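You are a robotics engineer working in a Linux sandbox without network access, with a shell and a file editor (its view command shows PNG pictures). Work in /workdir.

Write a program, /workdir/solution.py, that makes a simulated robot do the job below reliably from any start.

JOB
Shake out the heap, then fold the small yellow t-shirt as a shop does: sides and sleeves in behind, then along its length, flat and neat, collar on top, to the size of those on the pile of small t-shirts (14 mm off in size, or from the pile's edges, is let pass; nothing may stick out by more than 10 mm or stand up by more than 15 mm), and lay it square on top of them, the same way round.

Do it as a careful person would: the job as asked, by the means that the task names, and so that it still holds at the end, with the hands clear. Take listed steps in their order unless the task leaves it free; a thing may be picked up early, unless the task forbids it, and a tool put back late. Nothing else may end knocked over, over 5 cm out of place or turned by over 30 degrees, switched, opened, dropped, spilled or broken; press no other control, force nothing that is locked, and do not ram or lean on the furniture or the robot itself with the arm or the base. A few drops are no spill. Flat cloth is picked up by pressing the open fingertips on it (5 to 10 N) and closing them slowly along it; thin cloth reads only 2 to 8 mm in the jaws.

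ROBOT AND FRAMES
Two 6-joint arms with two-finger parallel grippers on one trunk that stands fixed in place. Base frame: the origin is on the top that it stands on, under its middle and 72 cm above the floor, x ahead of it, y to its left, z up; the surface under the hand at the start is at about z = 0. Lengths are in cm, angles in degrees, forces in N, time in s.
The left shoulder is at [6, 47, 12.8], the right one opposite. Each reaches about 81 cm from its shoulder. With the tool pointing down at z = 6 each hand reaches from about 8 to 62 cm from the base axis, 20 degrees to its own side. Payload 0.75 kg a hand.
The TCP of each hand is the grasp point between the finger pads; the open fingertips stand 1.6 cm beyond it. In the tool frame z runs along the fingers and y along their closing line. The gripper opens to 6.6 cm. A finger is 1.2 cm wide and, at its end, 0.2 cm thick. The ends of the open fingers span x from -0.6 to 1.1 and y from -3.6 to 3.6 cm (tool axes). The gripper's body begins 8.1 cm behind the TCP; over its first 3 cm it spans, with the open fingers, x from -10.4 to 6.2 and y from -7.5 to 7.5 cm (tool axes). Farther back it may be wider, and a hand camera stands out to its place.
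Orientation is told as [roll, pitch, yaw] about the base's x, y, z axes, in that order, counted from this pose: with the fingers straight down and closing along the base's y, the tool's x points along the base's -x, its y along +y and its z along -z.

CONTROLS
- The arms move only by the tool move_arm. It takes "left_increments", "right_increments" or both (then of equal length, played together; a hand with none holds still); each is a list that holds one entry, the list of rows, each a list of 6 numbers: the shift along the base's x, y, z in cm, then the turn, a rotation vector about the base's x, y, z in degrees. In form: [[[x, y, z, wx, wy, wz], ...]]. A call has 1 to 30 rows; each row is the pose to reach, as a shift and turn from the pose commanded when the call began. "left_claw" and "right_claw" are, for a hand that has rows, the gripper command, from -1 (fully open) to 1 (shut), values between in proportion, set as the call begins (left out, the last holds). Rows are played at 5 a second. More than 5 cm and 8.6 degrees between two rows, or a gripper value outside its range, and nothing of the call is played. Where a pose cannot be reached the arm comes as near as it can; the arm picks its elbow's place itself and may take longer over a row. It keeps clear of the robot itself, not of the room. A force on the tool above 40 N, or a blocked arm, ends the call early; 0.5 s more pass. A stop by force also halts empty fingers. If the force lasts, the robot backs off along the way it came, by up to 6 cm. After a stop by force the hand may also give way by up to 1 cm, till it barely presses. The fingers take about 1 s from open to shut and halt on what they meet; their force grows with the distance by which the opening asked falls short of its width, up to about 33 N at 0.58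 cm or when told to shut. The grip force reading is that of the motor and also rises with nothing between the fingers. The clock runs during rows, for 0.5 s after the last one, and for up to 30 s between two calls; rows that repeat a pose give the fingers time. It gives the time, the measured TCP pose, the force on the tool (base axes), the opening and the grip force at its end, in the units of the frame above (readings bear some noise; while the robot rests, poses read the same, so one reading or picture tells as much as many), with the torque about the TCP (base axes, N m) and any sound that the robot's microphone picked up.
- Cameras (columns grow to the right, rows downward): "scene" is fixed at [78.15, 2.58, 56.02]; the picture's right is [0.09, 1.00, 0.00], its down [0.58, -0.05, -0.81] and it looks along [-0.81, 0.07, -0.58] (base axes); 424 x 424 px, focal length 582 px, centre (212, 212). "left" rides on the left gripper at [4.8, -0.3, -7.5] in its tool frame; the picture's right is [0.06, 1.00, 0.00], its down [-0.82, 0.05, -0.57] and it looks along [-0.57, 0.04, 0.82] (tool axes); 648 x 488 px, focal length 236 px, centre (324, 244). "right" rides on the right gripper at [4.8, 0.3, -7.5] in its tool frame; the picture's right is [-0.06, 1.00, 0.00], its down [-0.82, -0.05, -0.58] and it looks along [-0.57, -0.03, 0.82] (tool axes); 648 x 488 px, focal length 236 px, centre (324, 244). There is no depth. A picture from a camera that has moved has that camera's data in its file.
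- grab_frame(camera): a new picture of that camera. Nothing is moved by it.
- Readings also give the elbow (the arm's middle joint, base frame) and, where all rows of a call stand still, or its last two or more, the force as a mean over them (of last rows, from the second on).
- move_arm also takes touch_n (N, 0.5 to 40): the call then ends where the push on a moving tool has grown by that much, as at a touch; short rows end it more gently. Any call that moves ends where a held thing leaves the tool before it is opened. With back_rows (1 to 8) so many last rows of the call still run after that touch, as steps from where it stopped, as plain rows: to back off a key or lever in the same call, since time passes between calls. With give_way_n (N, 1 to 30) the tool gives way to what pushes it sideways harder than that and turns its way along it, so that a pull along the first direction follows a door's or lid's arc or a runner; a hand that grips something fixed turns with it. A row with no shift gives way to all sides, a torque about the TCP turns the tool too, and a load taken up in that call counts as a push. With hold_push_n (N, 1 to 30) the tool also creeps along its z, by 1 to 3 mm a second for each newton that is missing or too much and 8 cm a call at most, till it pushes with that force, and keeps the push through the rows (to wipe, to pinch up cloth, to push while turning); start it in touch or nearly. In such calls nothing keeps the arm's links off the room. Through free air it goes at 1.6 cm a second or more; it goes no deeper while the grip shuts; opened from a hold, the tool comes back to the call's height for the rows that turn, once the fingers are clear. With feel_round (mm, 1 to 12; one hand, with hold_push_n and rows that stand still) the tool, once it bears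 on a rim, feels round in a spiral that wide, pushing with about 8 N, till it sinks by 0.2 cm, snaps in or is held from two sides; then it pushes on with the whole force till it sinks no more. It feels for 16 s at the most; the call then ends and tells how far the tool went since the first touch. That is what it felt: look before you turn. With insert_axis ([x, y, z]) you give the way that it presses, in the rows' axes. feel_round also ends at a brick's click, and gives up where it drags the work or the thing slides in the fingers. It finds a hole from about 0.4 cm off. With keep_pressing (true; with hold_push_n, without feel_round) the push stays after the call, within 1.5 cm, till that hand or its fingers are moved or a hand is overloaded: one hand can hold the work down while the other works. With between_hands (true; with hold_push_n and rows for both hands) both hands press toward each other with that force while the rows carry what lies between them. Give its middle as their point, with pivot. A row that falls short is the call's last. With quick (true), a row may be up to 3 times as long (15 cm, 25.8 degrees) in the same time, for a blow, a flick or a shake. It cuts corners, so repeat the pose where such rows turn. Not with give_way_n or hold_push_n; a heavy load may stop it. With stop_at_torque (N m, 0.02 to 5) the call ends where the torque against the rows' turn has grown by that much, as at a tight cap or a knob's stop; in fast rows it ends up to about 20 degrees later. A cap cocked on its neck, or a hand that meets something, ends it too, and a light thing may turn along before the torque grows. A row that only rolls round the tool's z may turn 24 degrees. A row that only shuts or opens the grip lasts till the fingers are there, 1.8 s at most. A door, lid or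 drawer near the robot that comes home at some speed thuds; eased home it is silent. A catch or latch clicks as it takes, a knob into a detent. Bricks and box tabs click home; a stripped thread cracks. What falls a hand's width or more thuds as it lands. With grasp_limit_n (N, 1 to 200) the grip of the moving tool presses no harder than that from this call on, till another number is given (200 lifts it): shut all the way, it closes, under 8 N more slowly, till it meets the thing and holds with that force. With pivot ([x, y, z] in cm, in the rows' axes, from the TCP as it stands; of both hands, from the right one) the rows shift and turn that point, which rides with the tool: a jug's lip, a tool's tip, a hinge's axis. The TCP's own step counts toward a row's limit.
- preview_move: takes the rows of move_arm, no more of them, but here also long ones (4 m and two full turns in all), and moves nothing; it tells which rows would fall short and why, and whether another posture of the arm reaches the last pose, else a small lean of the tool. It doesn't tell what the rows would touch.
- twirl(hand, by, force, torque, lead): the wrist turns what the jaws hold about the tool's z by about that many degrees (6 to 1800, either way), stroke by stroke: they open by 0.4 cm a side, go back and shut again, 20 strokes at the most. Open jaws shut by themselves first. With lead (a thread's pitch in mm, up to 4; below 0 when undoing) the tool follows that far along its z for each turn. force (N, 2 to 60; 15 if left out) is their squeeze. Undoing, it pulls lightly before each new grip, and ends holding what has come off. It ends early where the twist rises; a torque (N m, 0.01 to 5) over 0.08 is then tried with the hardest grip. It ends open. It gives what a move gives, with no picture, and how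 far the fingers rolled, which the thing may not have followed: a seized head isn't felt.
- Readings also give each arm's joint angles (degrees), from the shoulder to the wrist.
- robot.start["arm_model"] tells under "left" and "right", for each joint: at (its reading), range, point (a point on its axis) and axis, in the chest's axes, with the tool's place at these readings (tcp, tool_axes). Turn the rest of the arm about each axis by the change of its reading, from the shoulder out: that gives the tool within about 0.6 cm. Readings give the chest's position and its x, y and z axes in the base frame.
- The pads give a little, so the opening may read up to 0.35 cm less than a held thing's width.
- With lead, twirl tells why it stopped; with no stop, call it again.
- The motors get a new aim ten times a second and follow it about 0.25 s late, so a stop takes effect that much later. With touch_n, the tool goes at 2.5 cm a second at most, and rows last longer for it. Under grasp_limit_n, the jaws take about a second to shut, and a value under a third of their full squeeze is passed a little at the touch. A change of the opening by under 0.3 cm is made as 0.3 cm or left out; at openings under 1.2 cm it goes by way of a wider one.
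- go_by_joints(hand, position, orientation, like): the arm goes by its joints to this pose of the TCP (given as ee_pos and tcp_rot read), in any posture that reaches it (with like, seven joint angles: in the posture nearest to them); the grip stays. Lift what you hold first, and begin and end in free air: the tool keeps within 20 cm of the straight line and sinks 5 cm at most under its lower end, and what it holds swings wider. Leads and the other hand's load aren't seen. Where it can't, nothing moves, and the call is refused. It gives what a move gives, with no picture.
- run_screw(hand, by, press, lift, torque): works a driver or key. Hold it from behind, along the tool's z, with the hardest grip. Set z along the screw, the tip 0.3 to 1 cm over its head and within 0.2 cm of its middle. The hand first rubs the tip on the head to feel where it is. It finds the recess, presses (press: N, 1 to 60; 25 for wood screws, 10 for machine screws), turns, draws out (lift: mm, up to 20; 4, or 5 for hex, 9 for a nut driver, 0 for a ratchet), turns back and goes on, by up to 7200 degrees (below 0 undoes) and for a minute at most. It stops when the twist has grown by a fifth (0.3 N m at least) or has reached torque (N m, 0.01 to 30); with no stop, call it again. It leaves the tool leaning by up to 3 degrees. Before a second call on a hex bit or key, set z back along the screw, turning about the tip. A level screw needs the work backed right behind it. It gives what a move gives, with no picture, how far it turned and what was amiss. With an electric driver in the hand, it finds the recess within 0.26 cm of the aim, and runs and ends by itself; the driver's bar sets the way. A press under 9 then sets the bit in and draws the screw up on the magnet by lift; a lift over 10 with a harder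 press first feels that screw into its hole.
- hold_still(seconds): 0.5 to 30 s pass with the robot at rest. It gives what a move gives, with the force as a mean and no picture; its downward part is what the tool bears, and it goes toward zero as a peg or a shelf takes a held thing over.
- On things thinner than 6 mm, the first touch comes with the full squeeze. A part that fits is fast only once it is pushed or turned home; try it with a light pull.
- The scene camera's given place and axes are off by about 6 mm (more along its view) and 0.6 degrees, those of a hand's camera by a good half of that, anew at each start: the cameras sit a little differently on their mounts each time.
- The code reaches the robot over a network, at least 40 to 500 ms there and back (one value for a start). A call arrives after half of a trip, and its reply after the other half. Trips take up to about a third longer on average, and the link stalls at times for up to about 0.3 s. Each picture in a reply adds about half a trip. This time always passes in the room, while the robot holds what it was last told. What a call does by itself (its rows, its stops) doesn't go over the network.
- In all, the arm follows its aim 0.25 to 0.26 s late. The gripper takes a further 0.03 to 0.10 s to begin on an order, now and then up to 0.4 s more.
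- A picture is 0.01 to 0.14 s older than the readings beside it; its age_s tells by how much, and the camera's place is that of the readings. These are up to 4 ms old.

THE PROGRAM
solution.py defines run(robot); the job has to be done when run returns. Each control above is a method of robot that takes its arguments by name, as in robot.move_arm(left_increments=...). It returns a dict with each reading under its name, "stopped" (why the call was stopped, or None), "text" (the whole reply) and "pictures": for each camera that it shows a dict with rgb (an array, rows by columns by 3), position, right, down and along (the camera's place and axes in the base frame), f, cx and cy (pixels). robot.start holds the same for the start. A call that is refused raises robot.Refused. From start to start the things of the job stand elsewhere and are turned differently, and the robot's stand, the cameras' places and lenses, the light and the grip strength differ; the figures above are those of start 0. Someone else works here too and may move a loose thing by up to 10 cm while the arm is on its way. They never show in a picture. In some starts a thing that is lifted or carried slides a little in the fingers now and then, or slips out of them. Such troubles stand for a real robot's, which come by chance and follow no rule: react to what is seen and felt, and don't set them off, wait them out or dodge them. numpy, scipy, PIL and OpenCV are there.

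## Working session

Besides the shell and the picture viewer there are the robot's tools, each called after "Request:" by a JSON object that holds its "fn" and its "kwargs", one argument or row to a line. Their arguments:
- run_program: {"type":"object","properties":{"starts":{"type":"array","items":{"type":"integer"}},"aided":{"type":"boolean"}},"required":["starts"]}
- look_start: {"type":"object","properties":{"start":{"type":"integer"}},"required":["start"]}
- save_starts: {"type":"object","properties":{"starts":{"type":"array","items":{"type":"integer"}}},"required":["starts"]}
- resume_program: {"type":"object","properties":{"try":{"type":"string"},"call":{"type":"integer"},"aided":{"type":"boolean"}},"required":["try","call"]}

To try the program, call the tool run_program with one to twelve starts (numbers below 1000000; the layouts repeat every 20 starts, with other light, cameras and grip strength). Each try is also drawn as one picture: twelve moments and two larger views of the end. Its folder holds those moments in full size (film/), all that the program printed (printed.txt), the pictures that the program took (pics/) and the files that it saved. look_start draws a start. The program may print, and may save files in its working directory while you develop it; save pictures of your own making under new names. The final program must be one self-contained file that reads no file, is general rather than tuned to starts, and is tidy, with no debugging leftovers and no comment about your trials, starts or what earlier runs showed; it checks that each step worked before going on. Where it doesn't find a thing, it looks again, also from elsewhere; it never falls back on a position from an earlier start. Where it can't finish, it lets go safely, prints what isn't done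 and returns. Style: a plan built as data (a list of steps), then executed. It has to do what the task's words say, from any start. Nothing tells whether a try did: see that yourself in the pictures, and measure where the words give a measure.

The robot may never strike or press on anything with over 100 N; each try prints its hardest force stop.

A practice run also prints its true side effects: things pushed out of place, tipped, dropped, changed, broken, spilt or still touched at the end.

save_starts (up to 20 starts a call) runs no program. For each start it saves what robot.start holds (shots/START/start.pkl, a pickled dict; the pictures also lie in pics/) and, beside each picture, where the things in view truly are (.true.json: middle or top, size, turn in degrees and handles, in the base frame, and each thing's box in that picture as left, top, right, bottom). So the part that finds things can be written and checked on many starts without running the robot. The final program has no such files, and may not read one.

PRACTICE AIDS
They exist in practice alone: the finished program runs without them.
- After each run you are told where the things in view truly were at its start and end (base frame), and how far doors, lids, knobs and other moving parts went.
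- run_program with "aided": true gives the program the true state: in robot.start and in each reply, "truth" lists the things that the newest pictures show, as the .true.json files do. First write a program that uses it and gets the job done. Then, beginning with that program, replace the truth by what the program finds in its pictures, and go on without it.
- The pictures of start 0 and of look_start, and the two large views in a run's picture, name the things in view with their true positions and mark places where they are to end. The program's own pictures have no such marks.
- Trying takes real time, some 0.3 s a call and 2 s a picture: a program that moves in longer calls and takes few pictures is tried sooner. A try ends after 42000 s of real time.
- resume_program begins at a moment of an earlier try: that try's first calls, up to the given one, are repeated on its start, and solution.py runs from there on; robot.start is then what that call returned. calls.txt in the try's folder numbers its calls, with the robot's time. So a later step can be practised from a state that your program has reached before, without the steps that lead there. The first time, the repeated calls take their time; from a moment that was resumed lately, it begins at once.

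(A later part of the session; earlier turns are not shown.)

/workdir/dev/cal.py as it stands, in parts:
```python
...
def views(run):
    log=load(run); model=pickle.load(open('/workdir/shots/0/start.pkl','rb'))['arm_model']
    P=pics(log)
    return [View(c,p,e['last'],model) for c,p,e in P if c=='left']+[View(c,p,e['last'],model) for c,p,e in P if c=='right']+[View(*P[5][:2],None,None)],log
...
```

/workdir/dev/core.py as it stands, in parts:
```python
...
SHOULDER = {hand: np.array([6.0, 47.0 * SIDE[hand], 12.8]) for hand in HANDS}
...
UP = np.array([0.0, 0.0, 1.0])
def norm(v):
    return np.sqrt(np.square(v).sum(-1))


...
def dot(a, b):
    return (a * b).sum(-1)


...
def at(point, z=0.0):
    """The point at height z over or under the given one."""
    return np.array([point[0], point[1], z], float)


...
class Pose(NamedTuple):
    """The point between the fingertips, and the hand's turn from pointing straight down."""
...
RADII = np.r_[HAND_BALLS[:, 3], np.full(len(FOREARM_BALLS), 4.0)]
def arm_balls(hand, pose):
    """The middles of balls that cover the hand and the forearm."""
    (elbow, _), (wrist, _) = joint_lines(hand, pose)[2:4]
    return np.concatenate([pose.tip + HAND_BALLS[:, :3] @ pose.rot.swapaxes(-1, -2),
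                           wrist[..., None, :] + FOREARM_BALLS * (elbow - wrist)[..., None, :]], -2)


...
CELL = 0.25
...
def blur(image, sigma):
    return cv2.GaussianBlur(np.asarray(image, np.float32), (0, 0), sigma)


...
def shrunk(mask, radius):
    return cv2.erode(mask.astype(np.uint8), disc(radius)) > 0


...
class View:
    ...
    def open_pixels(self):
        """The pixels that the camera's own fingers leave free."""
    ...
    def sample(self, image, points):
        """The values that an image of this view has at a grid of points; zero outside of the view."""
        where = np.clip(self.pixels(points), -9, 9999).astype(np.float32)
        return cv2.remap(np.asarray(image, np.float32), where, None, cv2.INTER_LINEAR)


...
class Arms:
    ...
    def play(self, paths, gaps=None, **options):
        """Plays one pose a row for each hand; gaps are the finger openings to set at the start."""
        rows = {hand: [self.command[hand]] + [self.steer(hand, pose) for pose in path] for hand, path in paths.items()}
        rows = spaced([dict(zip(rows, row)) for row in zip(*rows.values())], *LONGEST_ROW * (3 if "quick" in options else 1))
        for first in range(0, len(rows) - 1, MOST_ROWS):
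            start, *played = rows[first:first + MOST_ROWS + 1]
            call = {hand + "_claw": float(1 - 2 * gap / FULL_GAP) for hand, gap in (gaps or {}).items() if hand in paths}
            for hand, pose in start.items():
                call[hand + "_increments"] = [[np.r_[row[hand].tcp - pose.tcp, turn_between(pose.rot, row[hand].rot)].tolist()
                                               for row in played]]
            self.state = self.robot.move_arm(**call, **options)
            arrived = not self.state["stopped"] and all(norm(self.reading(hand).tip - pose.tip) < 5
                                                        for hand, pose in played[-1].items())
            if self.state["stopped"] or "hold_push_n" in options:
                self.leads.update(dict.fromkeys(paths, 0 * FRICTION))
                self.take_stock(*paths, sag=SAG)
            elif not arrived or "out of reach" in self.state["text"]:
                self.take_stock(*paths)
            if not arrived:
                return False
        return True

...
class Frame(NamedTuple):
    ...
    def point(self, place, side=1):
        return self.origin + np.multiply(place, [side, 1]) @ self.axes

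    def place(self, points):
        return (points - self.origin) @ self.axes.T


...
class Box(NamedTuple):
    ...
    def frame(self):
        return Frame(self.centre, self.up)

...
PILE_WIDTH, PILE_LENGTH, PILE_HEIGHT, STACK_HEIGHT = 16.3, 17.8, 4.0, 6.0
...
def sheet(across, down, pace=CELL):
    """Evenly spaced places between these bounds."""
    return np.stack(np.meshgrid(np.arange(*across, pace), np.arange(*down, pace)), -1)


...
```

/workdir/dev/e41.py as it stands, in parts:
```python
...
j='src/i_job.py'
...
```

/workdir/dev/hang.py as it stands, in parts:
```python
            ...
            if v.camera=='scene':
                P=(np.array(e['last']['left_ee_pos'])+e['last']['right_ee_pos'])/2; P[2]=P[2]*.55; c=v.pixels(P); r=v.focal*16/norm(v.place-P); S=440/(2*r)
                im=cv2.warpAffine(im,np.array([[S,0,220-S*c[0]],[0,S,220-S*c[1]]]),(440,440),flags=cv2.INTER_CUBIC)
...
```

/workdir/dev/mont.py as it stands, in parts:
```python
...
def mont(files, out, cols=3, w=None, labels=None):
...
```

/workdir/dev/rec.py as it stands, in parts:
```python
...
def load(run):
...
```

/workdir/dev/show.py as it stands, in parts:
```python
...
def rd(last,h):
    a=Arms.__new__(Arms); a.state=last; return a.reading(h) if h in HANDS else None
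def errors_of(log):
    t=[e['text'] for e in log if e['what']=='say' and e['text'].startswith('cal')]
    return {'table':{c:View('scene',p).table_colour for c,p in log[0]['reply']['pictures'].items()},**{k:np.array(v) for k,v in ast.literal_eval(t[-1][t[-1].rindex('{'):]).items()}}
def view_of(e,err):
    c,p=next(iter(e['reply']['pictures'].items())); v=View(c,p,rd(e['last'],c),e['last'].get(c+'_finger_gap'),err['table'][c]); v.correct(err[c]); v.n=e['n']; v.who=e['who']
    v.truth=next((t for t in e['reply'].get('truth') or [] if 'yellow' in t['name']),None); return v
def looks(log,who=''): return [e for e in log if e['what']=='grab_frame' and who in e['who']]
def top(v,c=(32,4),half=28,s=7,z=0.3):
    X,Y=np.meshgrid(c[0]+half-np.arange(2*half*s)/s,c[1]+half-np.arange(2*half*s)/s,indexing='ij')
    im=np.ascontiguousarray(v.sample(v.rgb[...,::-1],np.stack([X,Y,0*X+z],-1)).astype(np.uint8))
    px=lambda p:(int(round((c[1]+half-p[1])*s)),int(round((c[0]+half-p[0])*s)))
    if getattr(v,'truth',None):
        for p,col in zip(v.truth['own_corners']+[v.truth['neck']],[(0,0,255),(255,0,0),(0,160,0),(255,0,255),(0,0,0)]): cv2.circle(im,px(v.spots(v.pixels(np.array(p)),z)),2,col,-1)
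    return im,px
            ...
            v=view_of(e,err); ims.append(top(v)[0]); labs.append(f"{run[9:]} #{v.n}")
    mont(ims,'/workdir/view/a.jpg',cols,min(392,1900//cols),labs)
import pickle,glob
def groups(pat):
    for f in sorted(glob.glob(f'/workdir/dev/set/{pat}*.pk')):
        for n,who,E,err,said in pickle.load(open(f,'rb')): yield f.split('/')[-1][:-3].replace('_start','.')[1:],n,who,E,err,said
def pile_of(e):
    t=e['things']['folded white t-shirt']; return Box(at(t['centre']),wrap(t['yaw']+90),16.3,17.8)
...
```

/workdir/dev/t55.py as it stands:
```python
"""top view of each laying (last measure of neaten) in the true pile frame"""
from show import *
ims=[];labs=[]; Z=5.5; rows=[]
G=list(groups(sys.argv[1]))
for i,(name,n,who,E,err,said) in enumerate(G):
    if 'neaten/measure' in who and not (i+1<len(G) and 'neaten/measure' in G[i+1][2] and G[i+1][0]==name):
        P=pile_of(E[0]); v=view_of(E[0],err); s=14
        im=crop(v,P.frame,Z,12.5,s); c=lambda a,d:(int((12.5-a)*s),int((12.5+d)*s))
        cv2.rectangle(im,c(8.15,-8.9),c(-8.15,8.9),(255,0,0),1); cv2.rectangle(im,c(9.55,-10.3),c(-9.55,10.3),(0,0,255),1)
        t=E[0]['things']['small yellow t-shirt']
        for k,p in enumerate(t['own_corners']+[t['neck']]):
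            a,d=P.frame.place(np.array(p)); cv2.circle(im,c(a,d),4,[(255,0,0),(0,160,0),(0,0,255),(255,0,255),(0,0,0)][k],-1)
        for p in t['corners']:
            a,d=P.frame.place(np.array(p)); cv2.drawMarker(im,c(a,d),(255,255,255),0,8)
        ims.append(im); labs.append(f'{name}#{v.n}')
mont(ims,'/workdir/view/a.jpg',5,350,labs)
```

View /workdir/runs/019_start164/film.png

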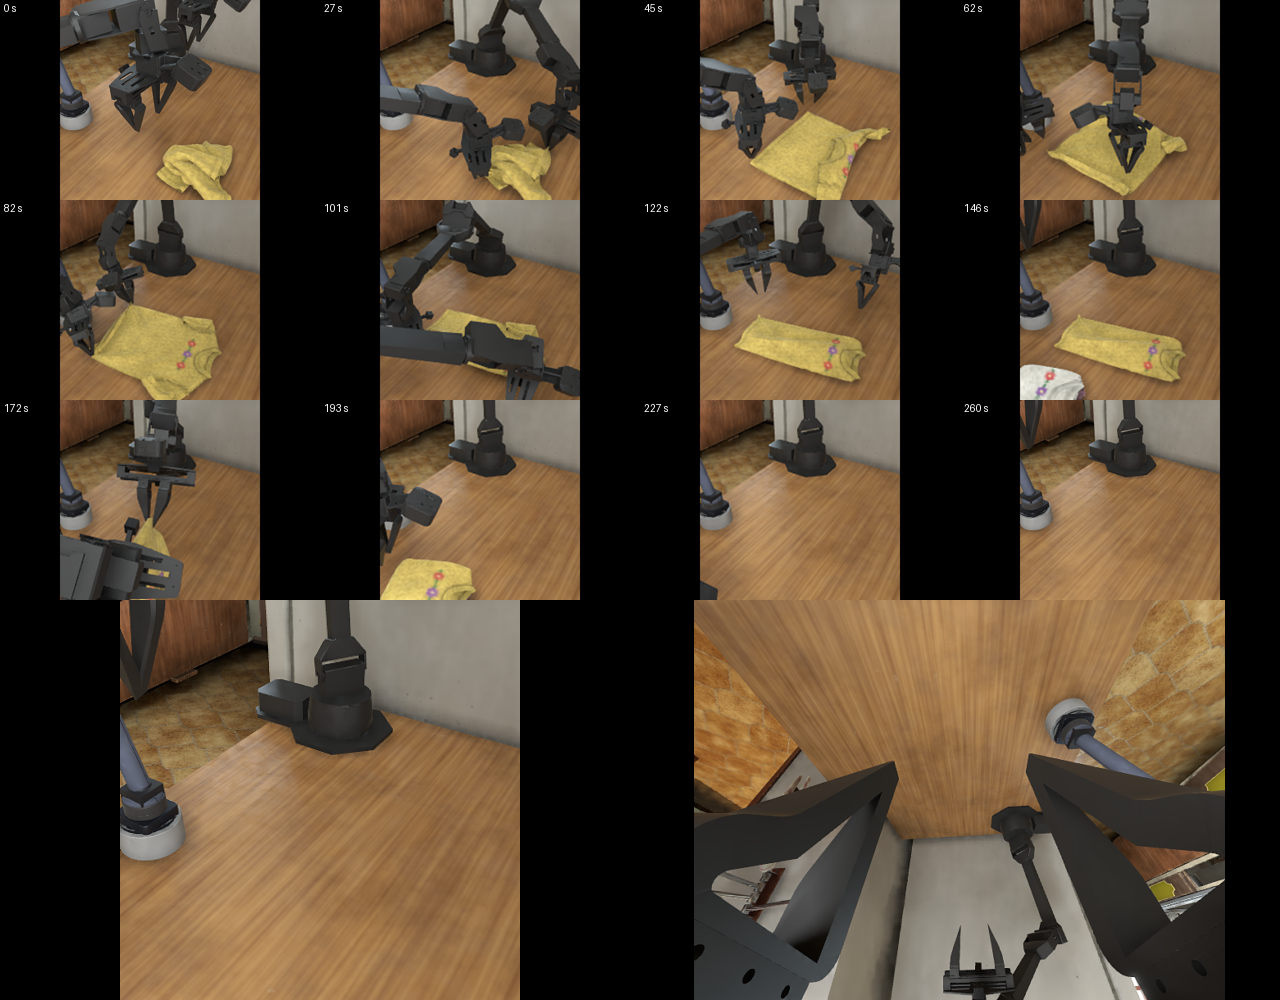

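```bash
cd /workdir/dev && cat > t62.py <<'EOF'
from show import *
for run,ns in (('019_start167',(340,345,346,350,351)),('019_start169',(131,132,146,147,148,149,150))):
    log=load(run)
    for e in log:
        if e.get('n') in ns and e['what']=='move_arm':
            r=e['reply']; t=r['text']; print(run[-3:],e['n'],e['who'][-18:],r['right_ee_pos'],r['right_tcp_rot'],r['right_joint angles'],'|',t[:t.find('t:')][:330].replace('\n',' '))
            p=rd(r,'right'); b=arm_balls('right',p); print('    axis dist - r', np.round(norm(b[:9,:2]-SHOULDER['right'][:2])-RADII[:9],1), 'z',np.round(b[:9,2]))
log=load('019_start164'); err=errors_of(log); ims=[]
for e in looks(log)[:9]+looks(log)[-7:]:
    v=view_of(e,err)
    if v.camera=='right':
        im,px=top(v,(18,-45),20,10,1.0)
        for r in (8,10,12): cv2.circle(im,px((6,-47)),r*10,(0,0,255),1)
        ims.append(im)
mont(ims,'/workdir/view/a.jpg',4,400)
EOF
OMP_NUM_THREADS=1 python3 t62.py
```

```text
167 340 pile/slide_pile/go [22.54, -41.9, 2.6] [2.0, -15.9, 96.1] [-0.8, -17.2, 0.0, 152.7, 20.3, 50.3, -111.1] | 
    axis dist - r [15.8 16.7 12.7 18.9  8.9 13.5 14.1 13.5 13.3] z [ 3.  7.  7. 12. 12. 12. 15. 17. 22.]
167 345 pile/slide_pile/go [12.22, -31.43, 7.52] [-0.5, -21.0, 13.7] [93.1, -34.4, 0.0, 153.9, -24.2, 59.4, 91.6] | 
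    axis dist - r [15.3 11.6 15.   7.4 16.4 10.1 13.8 10.4  9.6] z [ 7. 12. 12. 17. 16. 16. 21. 22. 26.]
167 346 pile/slide_pile/go [12.24, -31.46, 7.41] [-0.5, -20.8, 13.9] [92.8, -34.4, 0.0, 154.1, -24.0, 59.0, 91.2] | 
    axis dist - r [15.3 11.5 15.   7.4 16.3 10.1 13.8 10.4  9.5] z [ 7. 12. 12. 16. 16. 16. 21. 22. 26.]
167 350 le/slide_pile/park [27.9, -21.83, 40.15] [-3.5, -11.3, 82.4] [46.8, -2.8, 0.0, 59.0, 4.0, 112.5, -33.5] | 
    axis dist - r [31.9 30.9 28.8 31.1 25.6 24.9 32.4 26.3 24.9] z [40. 45. 45. 50. 49. 50. 53. 55. 60.]
167 351 pile/slide_pile/go [11.54, -32.61, 9.99] [-0.3, -20.4, 9.9] [95.8, -39.7, 0.0, 151.1, -21.9, 68.8, 93.9] | 
    axis dist - r [13.9 10.3 13.9  6.1 15.4  9.4 12.3  9.5  8.9] z [10. 15. 15. 19. 19. 19. 23. 24. 29.]
169 131 pile/slide_pile/go [20.13, -38.74, 5.94] [1.8, -16.6, 53.9] [16.3, -39.3, 0.0, 158.7, 15.1, 49.5, -46.7] | 
    axis dist - r [14.9 13.6 11.8 13.7  9.   7.4 15.1  8.7  7.2] z [ 6. 11. 11. 15. 15. 15. 19. 21. 25.]
169 132 pile/slide_pile/go [20.45, -38.62, 4.69] [1.9, -16.7, 54.0] [16.1, -35.9, 0.0, 159.9, 16.5, 45.1, -48.8] | 
    axis dist - r [15.2 13.9 12.1 14.   9.2  7.8 15.4  9.1  7.6] z [ 5.  9.  9. 14. 14. 14. 18. 19. 24.]
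169 146 _pile/look_from/go [27.92, -19.22, 24.81] [-12.1, 46.9, -40.0] [31.5, 11.5, 0.0, 83.9, 41.0, 111.0, 72.2] | 
    axis dist - r [33.9 32.  35.8 29.7 39.2 33.8 35.  35.9 37.2] z [25. 28. 28. 32. 31. 34. 27. 35. 38.]
169 148 le/slide_pile/park [26.77, -20.38, 41.45] [1.8, -16.4, 88.9] [44.6, -0.5, 0.0, 54.2, 14.0, 115.0, -37.4] | 
    axis dist - r [32.3 31.5 28.9 31.9 25.4 25.5 32.2 26.7 25.4] z [41. 46. 46. 51. 51. 51. 54. 56. 61.]
169 149 pile/slide_pile/go [20.59, -39.07, 5.28] [2.3, -16.0, 56.8] [13.2, -35.8, 0.0, 158.3, 16.9, 48.6, -54.2] | 
    axis dist - r [15.1 14.1 12.  14.5  9.   8.1 15.4  9.4  8.1] z [ 5. 10. 10. 14. 15. 14. 18. 20. 24.]
169 150 pile/slide_pile/go [20.81, -38.94, 4.86] [2.3, -16.0, 56.7] [13.7, -34.3, 0.0, 158.6, 17.3, 46.7, -54.3] | 
    axis dist - r [15.4 14.3 12.2 14.7  9.2  8.4 15.7  9.7  8.3] z [ 5.  9. 10. 14. 14. 14. 18. 20. 24.]
```

View /workdir/view/a.jpg

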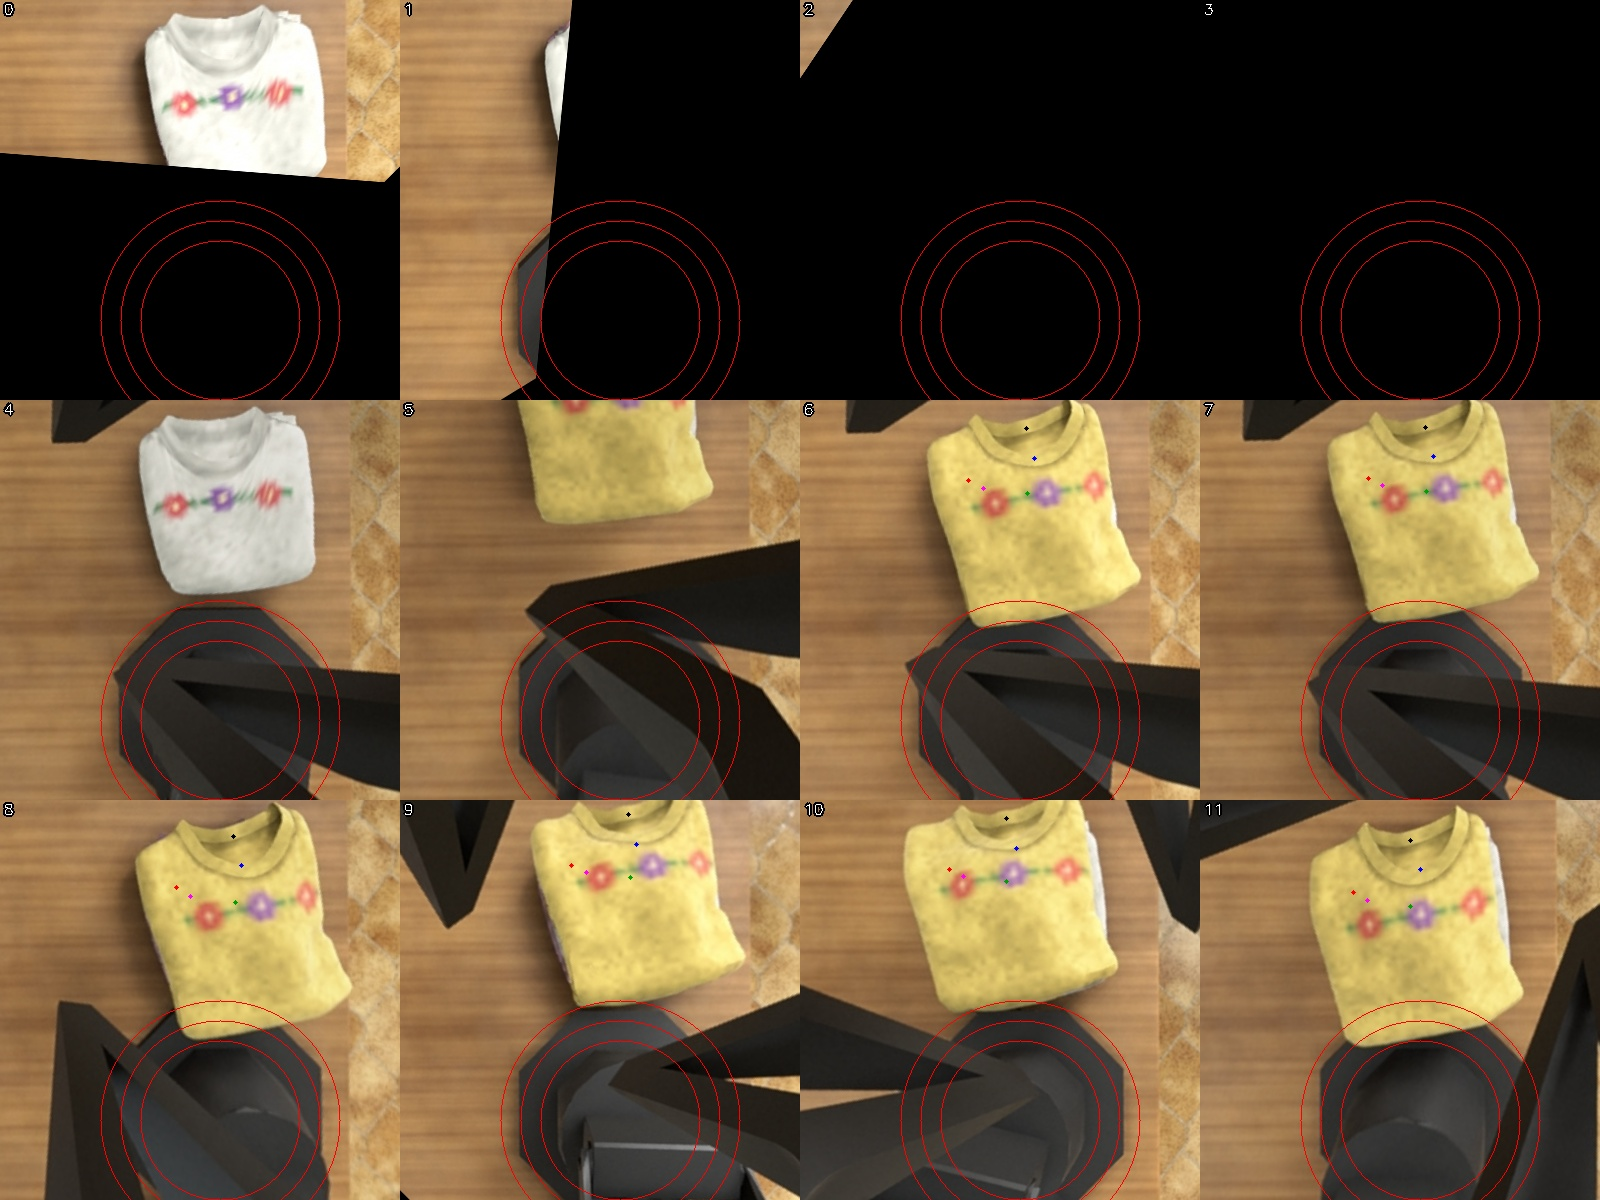

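```bash
cd /workdir/dev && cat > t63.py <<'EOF'
from show import *
for run,ns in (('019_start167',(339,340,345,346,347,351,352)),('019_start169',(131,132,137,138))):
    log=load(run)
    for e in log:
        if e.get('n') in ns and e['what']=='move_arm':
            r=e['reply']; t=r['text']; print(run[-3:],e['n'],e['who'][-18:],len(e['args']['right_increments'][0]),'|',[l[:300] for l in t.split('\n') if not l.startswith(('left','right','chest','t:'))])
print([ (j['range']) for j in log[0]['reply']['arm_model']['right']['joints']] if 'joints' in log[0]['reply']['arm_model']['right'] else log[0]['reply']['arm_model']['right'])
EOF
OMP_NUM_THREADS=1 python3 t63.py; grep -n -A3 '#35[1-3] ' ../runs/019_start167/trace.txt | cut -c1-250 | head -30
```

```text
167 339 pile/slide_pile/go 8 | []
167 340 pile/slide_pile/go 16 | []
167 345 pile/slide_pile/go 7 | []
167 346 pile/slide_pile/go 11 | []
167 347 ile/find_pile/park 5 | []
167 351 pile/slide_pile/go 7 | ['stops so far: 1, the hardest at 49 N', "stopped in row 7 (right hand): the force on the tool passed its limit at 49 N (the readings are from after the stop) (hand on the robot's body); the commanded pose is now the measured one"]
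167 352 ile/find_pile/park 6 | ['stops so far: 1, the hardest at 49 N']
169 131 pile/slide_pile/go 7 | []
169 132 pile/slide_pile/go 10 | []
169 137 pile/slide_pile/go 7 | []
169 138 pile/slide_pile/go 10 | []
{'at': [62.38, 34.04, 0.0, 32.07, 0.03, 114.83, 62.11], 'range': [[-175.0, 175.0], [-104.0, 70.0], [0.0, 0.0], [2.0, 178.0], [-175.0, 175.0], [-105.0, 126.0], [-175.0, 175.0]], 'point': [[6.0, -47.0, -4.8], [6.0, -47.0, 0.0], [6.0, -47.0, 0.0], [16.07, -27.75, 21.53], [24.55, -11.54, 29.63], [28.79, -3.44, 33.67], [28.71, -3.59, 23.2]], 'axis': [[0.0, 0.0, 1.0], [-0.886, 0.4636, 0.0], [0.0, 0.0, 0.0], [-0.886, 0.4636, 0.0], [0.4239, 0.8101, 0.4049], [-0.8861, 0.4634, 0.0005], [-0.0081, -0.0144, -0.9999]], 'slides': [False, False, False, False, False, False, False], 'tcp': [28.64, -3.73, 13.7], 'tool_axes': [[-1.0, -0.0041, 0.0074], [-0.0042, 0.9999, -0.0144], [-0.0073, -0.0144, -0.9999]]}
1140:#351 fetch_pile/slide_pile/go {'right_claw': -1.0, 'quick': True} t=577.0 real=3920
1141-      right 7 [11.54, -32.61, 9.99] [-0.3, -20.4, 9.9] F [1.0, 7.4, -6.6] gap 6.5 0.0
1142-      !! stopped in row 7 (right hand): the force on the tool passed its limit at 49 N (the readings are from after the stop) (hand on the robot's body); the commanded pose is now the measured one ['stops so far: 1, the hardest at 49 N', "stoppe
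1143-      shirt [[14.2, 1.0, 0.2], [14.2, -5.3, 0.6], [36.9, 6.5, 0.1], [35.8, 8.6, 2.0]] [45.5, 7.3, 0.2] 0.53 3.2
--
1145:#352 fetch_pile/find_pile/park {'left_claw': -1.0, 'right_claw': -1.0, 'quick': True} t=579.0 real=3921
1146-      left 6 [28.26, 28.89, 42.47] [2.2, -12.8, -92.4] F [-0.5, 0.5, -0.9] gap 6.59 0.1
1147-      right 6 [28.32, -20.89, 41.79] [-3.0, -11.6, 83.0] F [-6.6, -6.5, -12.2] gap 6.59 0.0
1148-      !! None ['stops so far: 1, the hardest at 49 N']
--
1150:#353 fetch_pile/find_pile/look_from/go {'right_claw': -1.0, 'quick': True} t=581.2 real=3923
1151-      right 8 [20.84, -27.31, 24.71] [-18.9, 37.7, -44.1] F [8.8, 5.0, 2.6] gap 6.59 0.0
1152-      !! None ['stops so far: 1, the hardest at 49 N']
1153-      shirt [[14.2, 1.0, 0.2], [14.2, -5.3, 0.6], [36.9, 6.5, 0.1], [35.8, 8.6, 2.0]] [45.5, 7.3, 0.2] 0.53 3.2
```

```bash
cd /workdir/dev && sleep 60; ls set | grep -c 019; OMP_NUM_THREADS=1 python3 t55.py 019; grep '>>' ../runs/019_start168/trace.txt | grep -v 'pile\|push\|stretch' | cut -c1-170 | tail -42
```

```text
12
  >> setback pat the s the folded shirt stands up by 17 mm
  >> aim right [ 32. -16.   0.] [ 0.  -0.2  0. ] 0.31
  >> did draw
  >> state 0.16 0.27 False None 165
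  >> aim right [28.4  4.6  0. ] [ 0.4 -0.4  0. ] 0.24
  >> aim left [45.2  8.3  0. ] [0.  0.7 0. ] 0.09
  >> did (ends) 31.9
  >> state 0.44 0.64 False None 75
  >> aim left [27.9 22.   0. ] [ 0.3 -0.1  0. ] 0.09
  >> aim right [46.2 -8.1  0. ] [-0.1  0.   0. ] 0.09
  >> did (ends) 36
  >> state 0.27 0.5 False None 142
  >> aim left [31.9  0.1  0. ] [0.3 0.1 0. ] 0.11
  >> aim right [ 47.9 -14.    0. ] [-1.2  1.   0. ] 0.13
  >> facing False [30.  6.  0.] 110
  >> did swap
  >> state 0.34 0.62 False None 92
  >> aim left [15.2 -9.   0. ] [0.2 0.  0. ] 0.09
  >> aim right [37.2 -8.2  0. ] [-0.3  0.2  0. ] 0.09
  >> did hem
  >> state 0.79 0.97 True True 9
  >> aim right [42.2 -0.5  0. ] [ 0.2 -0.1  0. ] 0.02
  >> aim left [12.6 -4.3  0. ] [0.2 0.  0. ] 0.05
  >> folded -1
  >> edges [46.1  6.4  0. ] 11 0.9 0.77 [[-7.1, -7.2, -6.8, -6.7, -7.0], [17.4, 18.8, 16.5, 11.8, 12.1]] 2.8
  >> aim left [40.2 12.5  0. ] [-0.1 -0.1  0. ] 0.04
  >> aim right [12.2  6.   0. ] [0.2 0.  0. ] 0.07
  >> setback fold the  the cloth is not in the fingers
  >> edges [45.8  6.5  0. ] 11 0.9 0.7 [[-7.2, -7.3, -6.8, -6.8, -7.2], [17.3, 18.3, 16.0, 11.3, 11.3]] 2.8
  >> aim left [39.9 12.6  0. ] [0. 0. 0.] 0.0
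  >> aim right [11.6  5.9  0. ] [0.2 0.  0. ] 0.06
  >> folded 1
  >> edges [45.4  8.   0. ] 13 0.97 0.78 [[-8.0, -8.3, -8.0, -7.9, -8.0], [8.0, 8.3, 8.2, 7.8, 7.5]] 2.8
  >> aim left [26.4 10.7  0. ] [ 0.1 -0.2  0. ] 0.17
  >> aim right [29.3 -2.2  0. ] [-0.  0.  0.] 0.05
  >> pinched [0.78, 0.81] {'left': (np.float64(-77.45214645624432), 20), 'right': (np.float64(-77.45214645624432), -20)} 12.5
  >> laid [([-0.1, -0.1, -0.3], 0.78), ([-0.4, -0.0, -0.0], 0.78)]
  >> laid [([-0.2, 0.2, 0.5], 0.74), ([-0.3, 0.1, 0.5], 0.78)]
  >> laid [([0.1, 0.1, -0.1], 0.78), ([0.1, 0.1, 0.1], 0.78)]
  >> folded length 0.2 34.4 16.0
  >> box [[1.1, -0.3, 0.2, 0.7], [0.0, -0.5, -0.2, -0.1]] [0.9 1.1 1.  1.5] [6.7 7.5] 1 top 7.5 []
  >> box [[0.9, -0.3, 0.1, 0.7], [-0.1, -0.5, -0.4, -0.1]] [0.8 0.9 0.9 1.9] [7.  7.9] 1 top 7.5 ['stands up by 19 mm']
```

View /workdir/view/a.jpg

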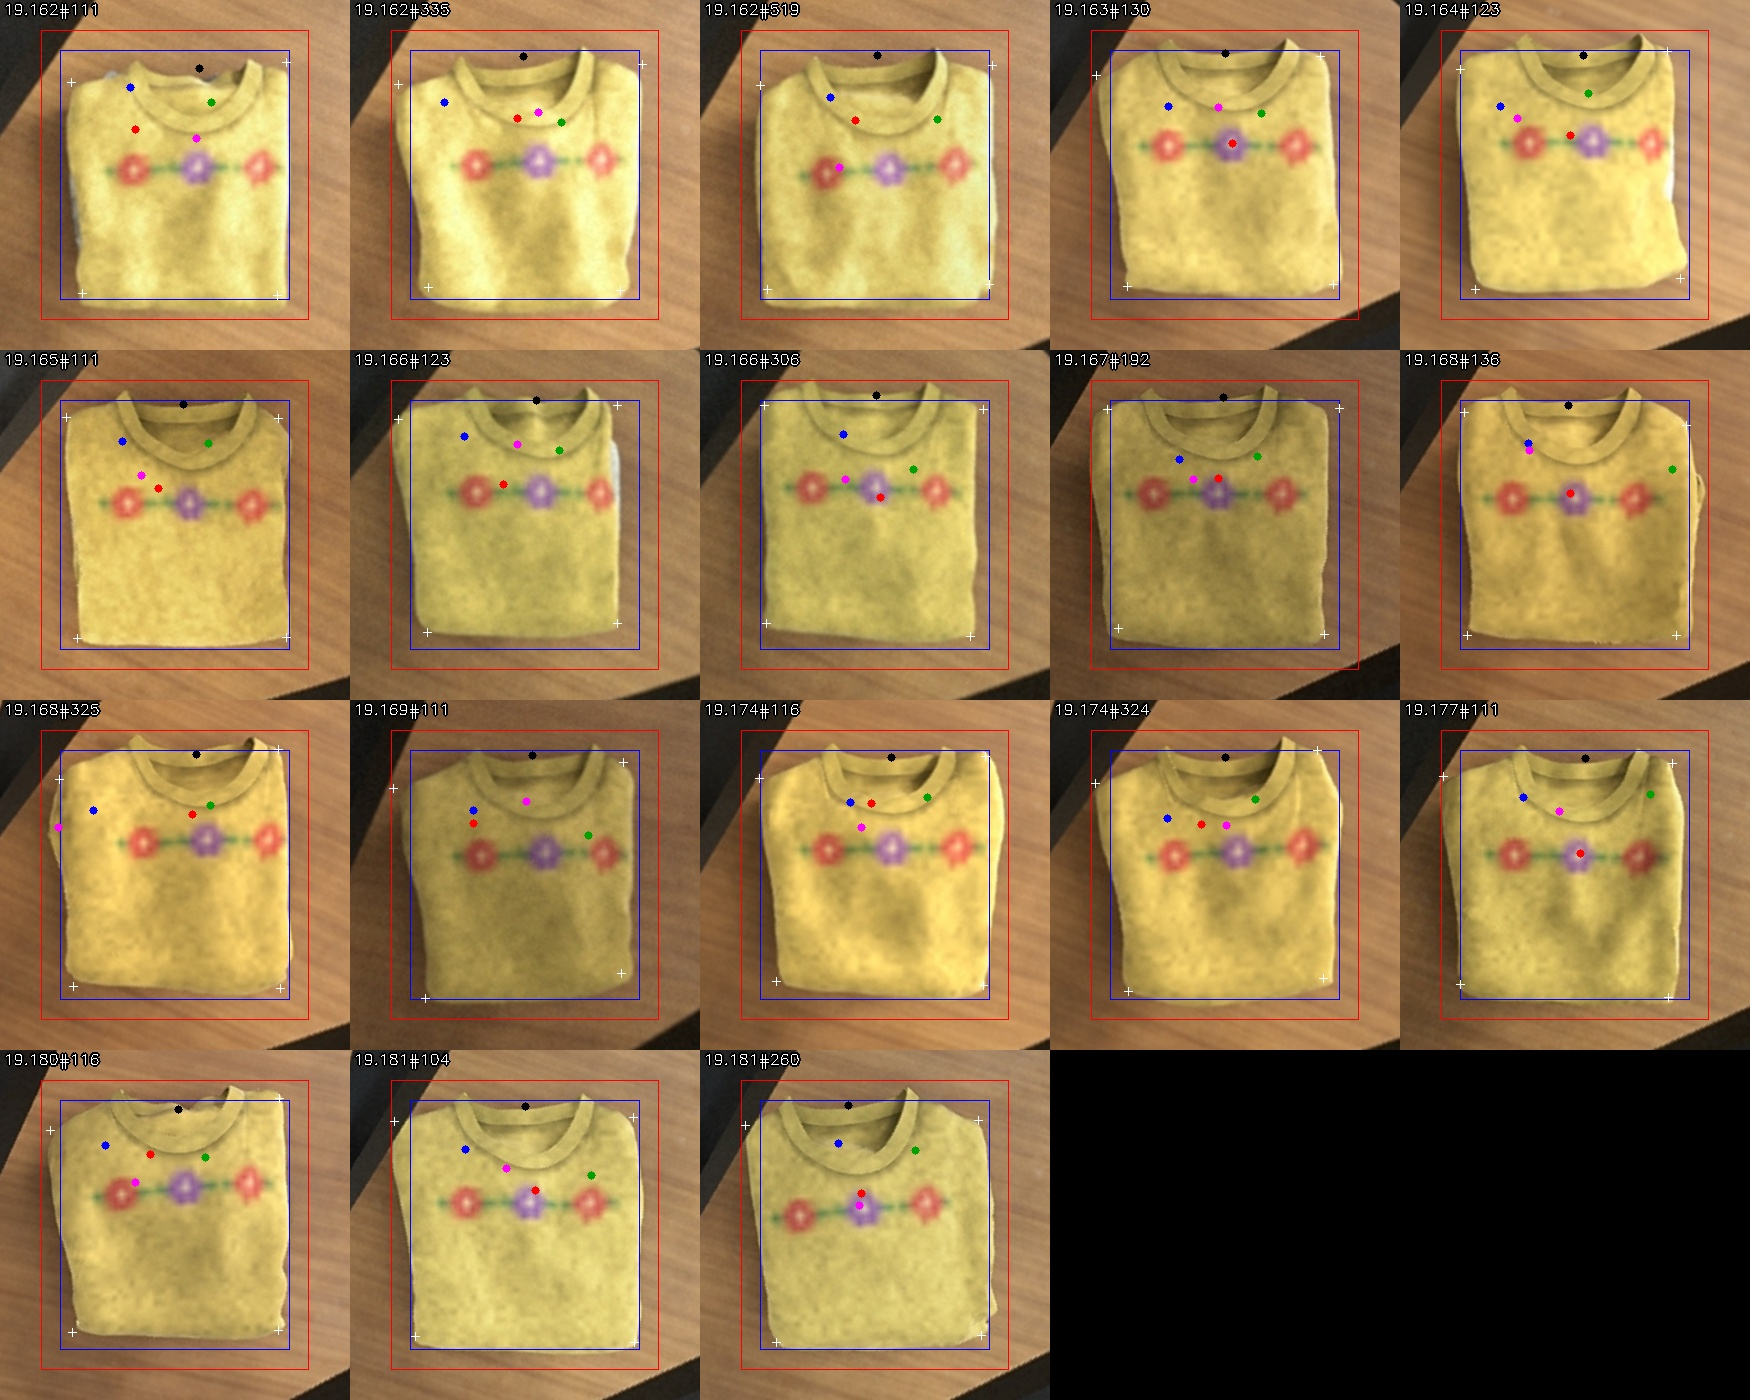

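```bash
cd /workdir/dev && cat > t64.py <<'EOF'
from show import *
def hmap(views, frame):
    places = sheet((-12, 12), (-12, 12), CELL / 2)
    grid = frame.point(places) + STACK_HEIGHT * UP
    lights = [view.sample(view.light, grid) for view in views]
    grains = [np.uint8(np.clip(128 + 1200 * (blur(light, 1) - blur(light, 6)), 0, 255)) for light in lights]
    slants = [(places - frame.place(view.place)) / (view.place[2] - STACK_HEIGHT) for view in views]
    flow = cv2.DISOpticalFlow_create(cv2.DISOPTICAL_FLOW_PRESET_MEDIUM)
    rises = [CELL / 2 * dot(flow.calc(grains[0], grain, None), parallax) / dot(parallax, parallax) for grain, parallax in zip(grains, slants - slants[0]) if norm(parallax).min() > 0.15]
    inside = shrunk(views[0].sample(views[0].yellow, grid) > 0.5, 3)
    return (STACK_HEIGHT + np.median(rises, 0))*inside
ims=[];labs=[]; G=list(groups(sys.argv[1]))
for i,(name,n,who,E,err,said) in enumerate(G):
    if 'neaten/measure' in who and not (i+1<len(G) and 'neaten/measure' in G[i+1][2] and G[i+1][0]==name):
        P=pile_of(E[0]); H=hmap([view_of(e,err) for e in E],P.frame)[:,::-1]
        im=cv2.applyColorMap(np.uint8(np.clip((H-5)/3*255,0,255)),cv2.COLORMAP_TURBO); im[H==0]=0
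        ims.append(im); labs.append(f"{name} {E[0]['things']['small yellow t-shirt']['top_z']}")
mont(ims,'/workdir/view/a.jpg',6,260,labs)
EOF
OMP_NUM_THREADS=1 python3 t64.py 019 & cat > t65.py <<'EOF'
import re,glob,ast
from core import *
R=[]
for d in sorted(glob.glob('/workdir/runs/01[6-9]_start*')):
    L=open(d+'/trace.txt').read().split('\n'); who=''
    for i,l in enumerate(L):
        if l.startswith('#'): who=l.split()[1]
        m=re.match(r'\s+(left|right) \d+ (\[.*?\]) (\[.*?\])',l)
        if m:
            h=m.group(1); rot=Rotation.from_euler('xyz',ast.literal_eval(m.group(3)),degrees=True).as_matrix(); p=Pose(np.array(ast.literal_eval(m.group(2)))-1.6*rot[:,2],rot)
            b=arm_balls(h,p)[3:9]; c=min((norm(b-at(SHOULDER[h],z))-RADII[3:9]).min() for z in (4,9,13,17))
            R.append((round(c,1),d[-3:],who[-28:],any('did not get' in x or '!! stopped' in x for x in L[i:i+7])))
R.sort(); 
import itertools
for r,_ in list(itertools.groupby([r for r in R if r[1]!='167' or r[0]>8.5 ]))[:45]: print(*r)
EOF
OMP_NUM_THREADS=1 python3 t65.py; wait
```

```text
5.7 162 fetch_pile/slide_pile/go False
6.1 162 fetch_pile/slide_pile/go False
7.0 166 fetch_pile/slide_pile/go False
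7.4 169 return_pile/slide_pile/go True
7.6 169 return_pile/slide_pile/go True
7.7 162 fetch_pile/slide_pile/go False
7.8 169 return_pile/slide_pile/go True
8.1 123 fold_onto_pile/let_go False
8.2 163 fold_onto_pile/let_go False
8.2 169 return_pile/slide_pile/go True
8.4 169 return_pile/slide_pile/go True
8.5 169 return_pile/slide_pile/go False
8.6 169 return_pile/slide_pile/go True
8.7 169 fetch_pile/slide_pile/go False
8.9 169 return_pile/slide_pile/go True
9.0 124 fold_onto_pile/let_go False
9.0 167 fetch_pile/slide_pile/go True
9.0 169 return_pile/slide_pile/go True
9.0 181 fold_onto_pile/let_go False
9.2 141 fold_onto_pile/let_go False
9.2 177 return_pile/slide_pile/go False
9.4 154 return_pile/slide_pile/go False
9.4 159 fold_onto_pile/let_go False
9.5 128 fold_onto_pile/let_go False
9.5 161 fold_onto_pile/let_go False
9.7 132 fold_onto_pile/let_go False
9.9 164 fold_onto_pile/let_go False
10.0 145 fold_onto_pile/let_go False
10.0 152 fold_onto_pile/let_go False
10.0 154 return_pile/slide_pile/go False
10.1 120 fold_onto_pile/let_go False
10.1 121 fold_onto_pile/let_go False
10.1 168 fold_onto_pile/let_go False
10.2 162 fetch_pile/slide_pile/go False
10.2 166 fold_onto_pile/let_go False
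10.3 125 fold_onto_pile/let_go False
10.3 174 fold_onto_pile/let_go False
10.4 154 fold_onto_pile/let_go False
10.4 155 fold_onto_pile/let_go False
10.4 167 fold_onto_pile/let_go False
10.5 122 fold_onto_pile/let_go False
10.6 134 fold_onto_pile/let_go False
10.7 161 fold_onto_pile/let_go False
10.9 123 fetch_pile/slide_pile/go False
10.9 142 fold_onto_pile/let_go False
```

View /workdir/view/a.jpg

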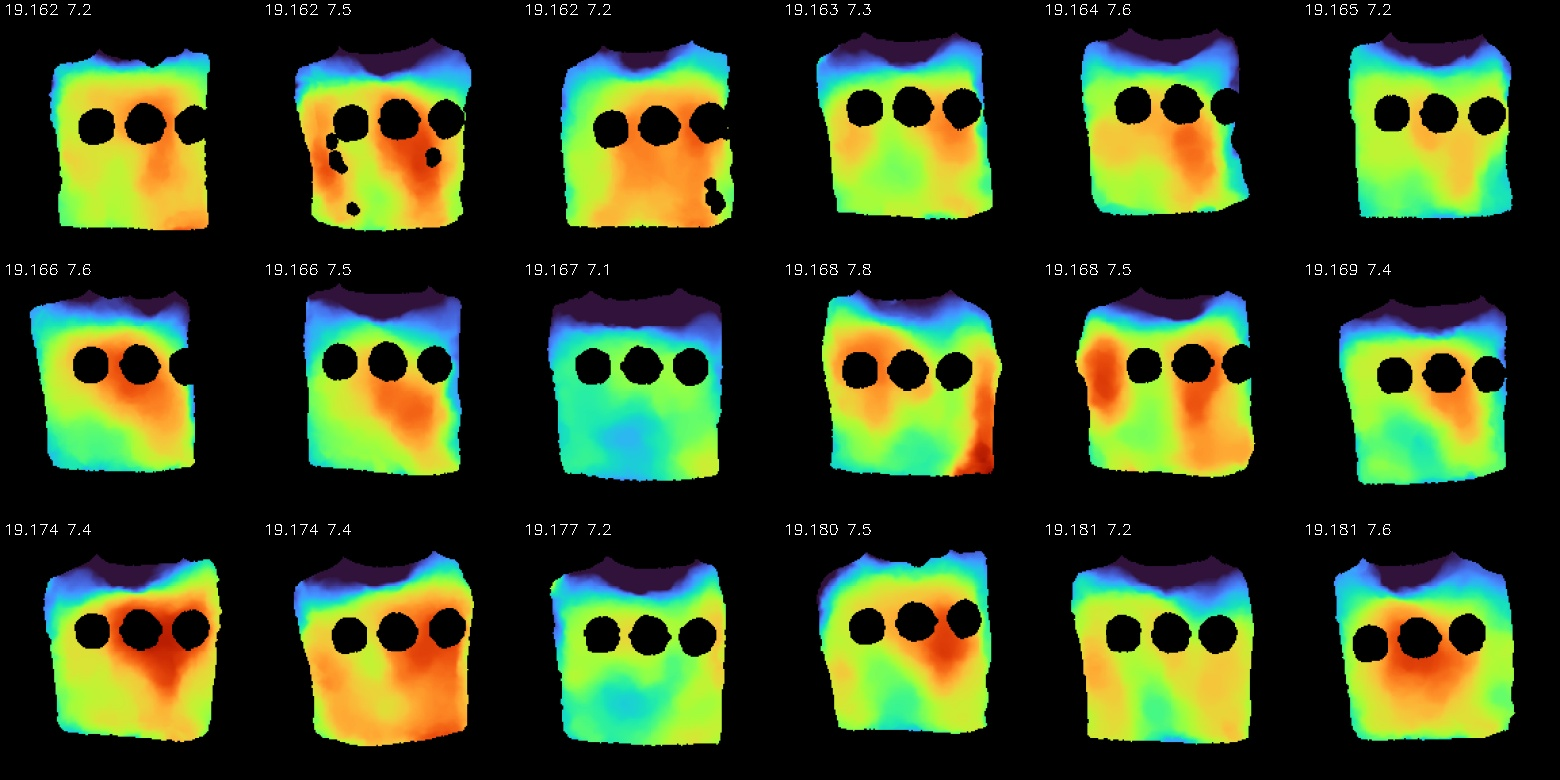

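```bash
cd /workdir/dev && grep -n '>> pile\|look_from/look\|look_from/go' ../runs/019_start169/trace.txt | tail -32 | cut -c1-120; cat > t66.py <<'EOF'
from show import *
log=load('019_start169'); err=errors_of(log); ims=[];labs=[]
for e in looks(log,'return_pile')[3:9]:
    v=view_of(e,err); im=np.ascontiguousarray(v.rgb[...,::-1]); im[v.yellow&v.open_pixels()&(np.indices(v.yellow.shape).sum(0)%4==0)]=(255,0,0); ims.append(im); labs.append(str(v.n))
mont(ims,'/workdir/view/a.jpg',3,560,labs)
EOF
OMP_NUM_THREADS=1 python3 t66.py
```

```text
448:#141 return_pile/find_pile/look_from/look {'camera': 'right'} t=None real=1761
449:  >> pile [ 27.1 -29.3] -26 [([26.6, -29.8], -31), ([26.9, -29.7], -30)]
466:#146 return_pile/find_pile/look_from/go {'right_claw': -1.0, 'quick': True} t=255.3 real=1771
469:#147 return_pile/find_pile/look_from/look {'camera': 'right'} t=None real=1772
470:  >> pile [ 27.  -29.3] -27 [([26.6, -29.8], -31), ([26.9, -29.7], -30)]
487:#152 return_pile/find_pile/look_from/go {'right_claw': -1.0, 'quick': True} t=265.6 real=1781
490:#153 return_pile/find_pile/look_from/look {'camera': 'right'} t=None real=1782
491:  >> pile [ 21.8 -41. ] -27 [([26.6, -29.8], -31), ([26.9, -29.7], -30)]
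505:#157 return_pile/find_pile/look_from/go {'right_claw': -1.0, 'quick': True} t=287.5 real=1813
508:#158 return_pile/find_pile/look_from/look {'camera': 'right'} t=None real=1814
509:#159 return_pile/find_pile/look_from/go {'right_claw': -1.0, 'quick': True} t=289.6 real=1816
512:#160 return_pile/find_pile/look_from/look {'camera': 'right'} t=None real=1816
513:  >> pile [ 26.6 -30.8] -31 [([26.6, -29.8], -31), ([26.9, -29.7], -30)]
530:#165 return_pile/find_pile/look_from/go {'right_claw': -1.0, 'quick': True} t=300.6 real=1827
533:#166 return_pile/find_pile/look_from/look {'camera': 'right'} t=None real=1827
534:  >> pile [ 27.1 -29.4] -27 [([26.6, -29.8], -31), ([26.9, -29.7], -30)]
551:#171 return_pile/find_pile/look_from/go {'right_claw': -1.0, 'quick': True} t=310.9 real=1836
554:#172 return_pile/find_pile/look_from/look {'camera': 'right'} t=None real=1837
555:  >> pile [ 27.1 -29.2] -26 [([26.6, -29.8], -31), ([26.9, -29.7], -30)]
574:#178 return_pile/slide_pile/find_pile/look_from/go {'right_claw': -1.0, 'quick': True} t=324.3 real=1885
577:#179 return_pile/slide_pile/find_pile/look_from/look {'camera': 'right'} t=None real=1886
578:  >> pile [ 30.7 -23.2] -34 [([30.5, -23.2], -33), ([30.6, -23.5], -34)]
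583:#181 report/measure_stack/look_from/go {'right_claw': -1.0, 'quick': True} t=329.7 real=1890
586:#182 report/measure_stack/look_from/look {'camera': 'right'} t=None real=1891
587:#183 report/measure_stack/look_from/go {'right_claw': -1.0, 'quick': True} t=333.7 real=1894
590:#184 report/measure_stack/look_from/look {'camera': 'right'} t=None real=1895
591:#185 report/measure_stack/look_from/go {'right_claw': -1.0, 'quick': True} t=337.8 real=1898
594:#186 report/measure_stack/look_from/look {'camera': 'right'} t=None real=1899
595:#187 report/measure_stack/look_from/go {'right_claw': -1.0, 'quick': True} t=339.9 real=1900
598:#188 report/measure_stack/look_from/look {'camera': 'right'} t=None real=1901
599:#189 report/measure_stack/look_from/go {'right_claw': -1.0, 'quick': True} t=341.9 real=1903
602:#190 report/measure_stack/look_from/look {'camera': 'right'} t=None real=1903
```

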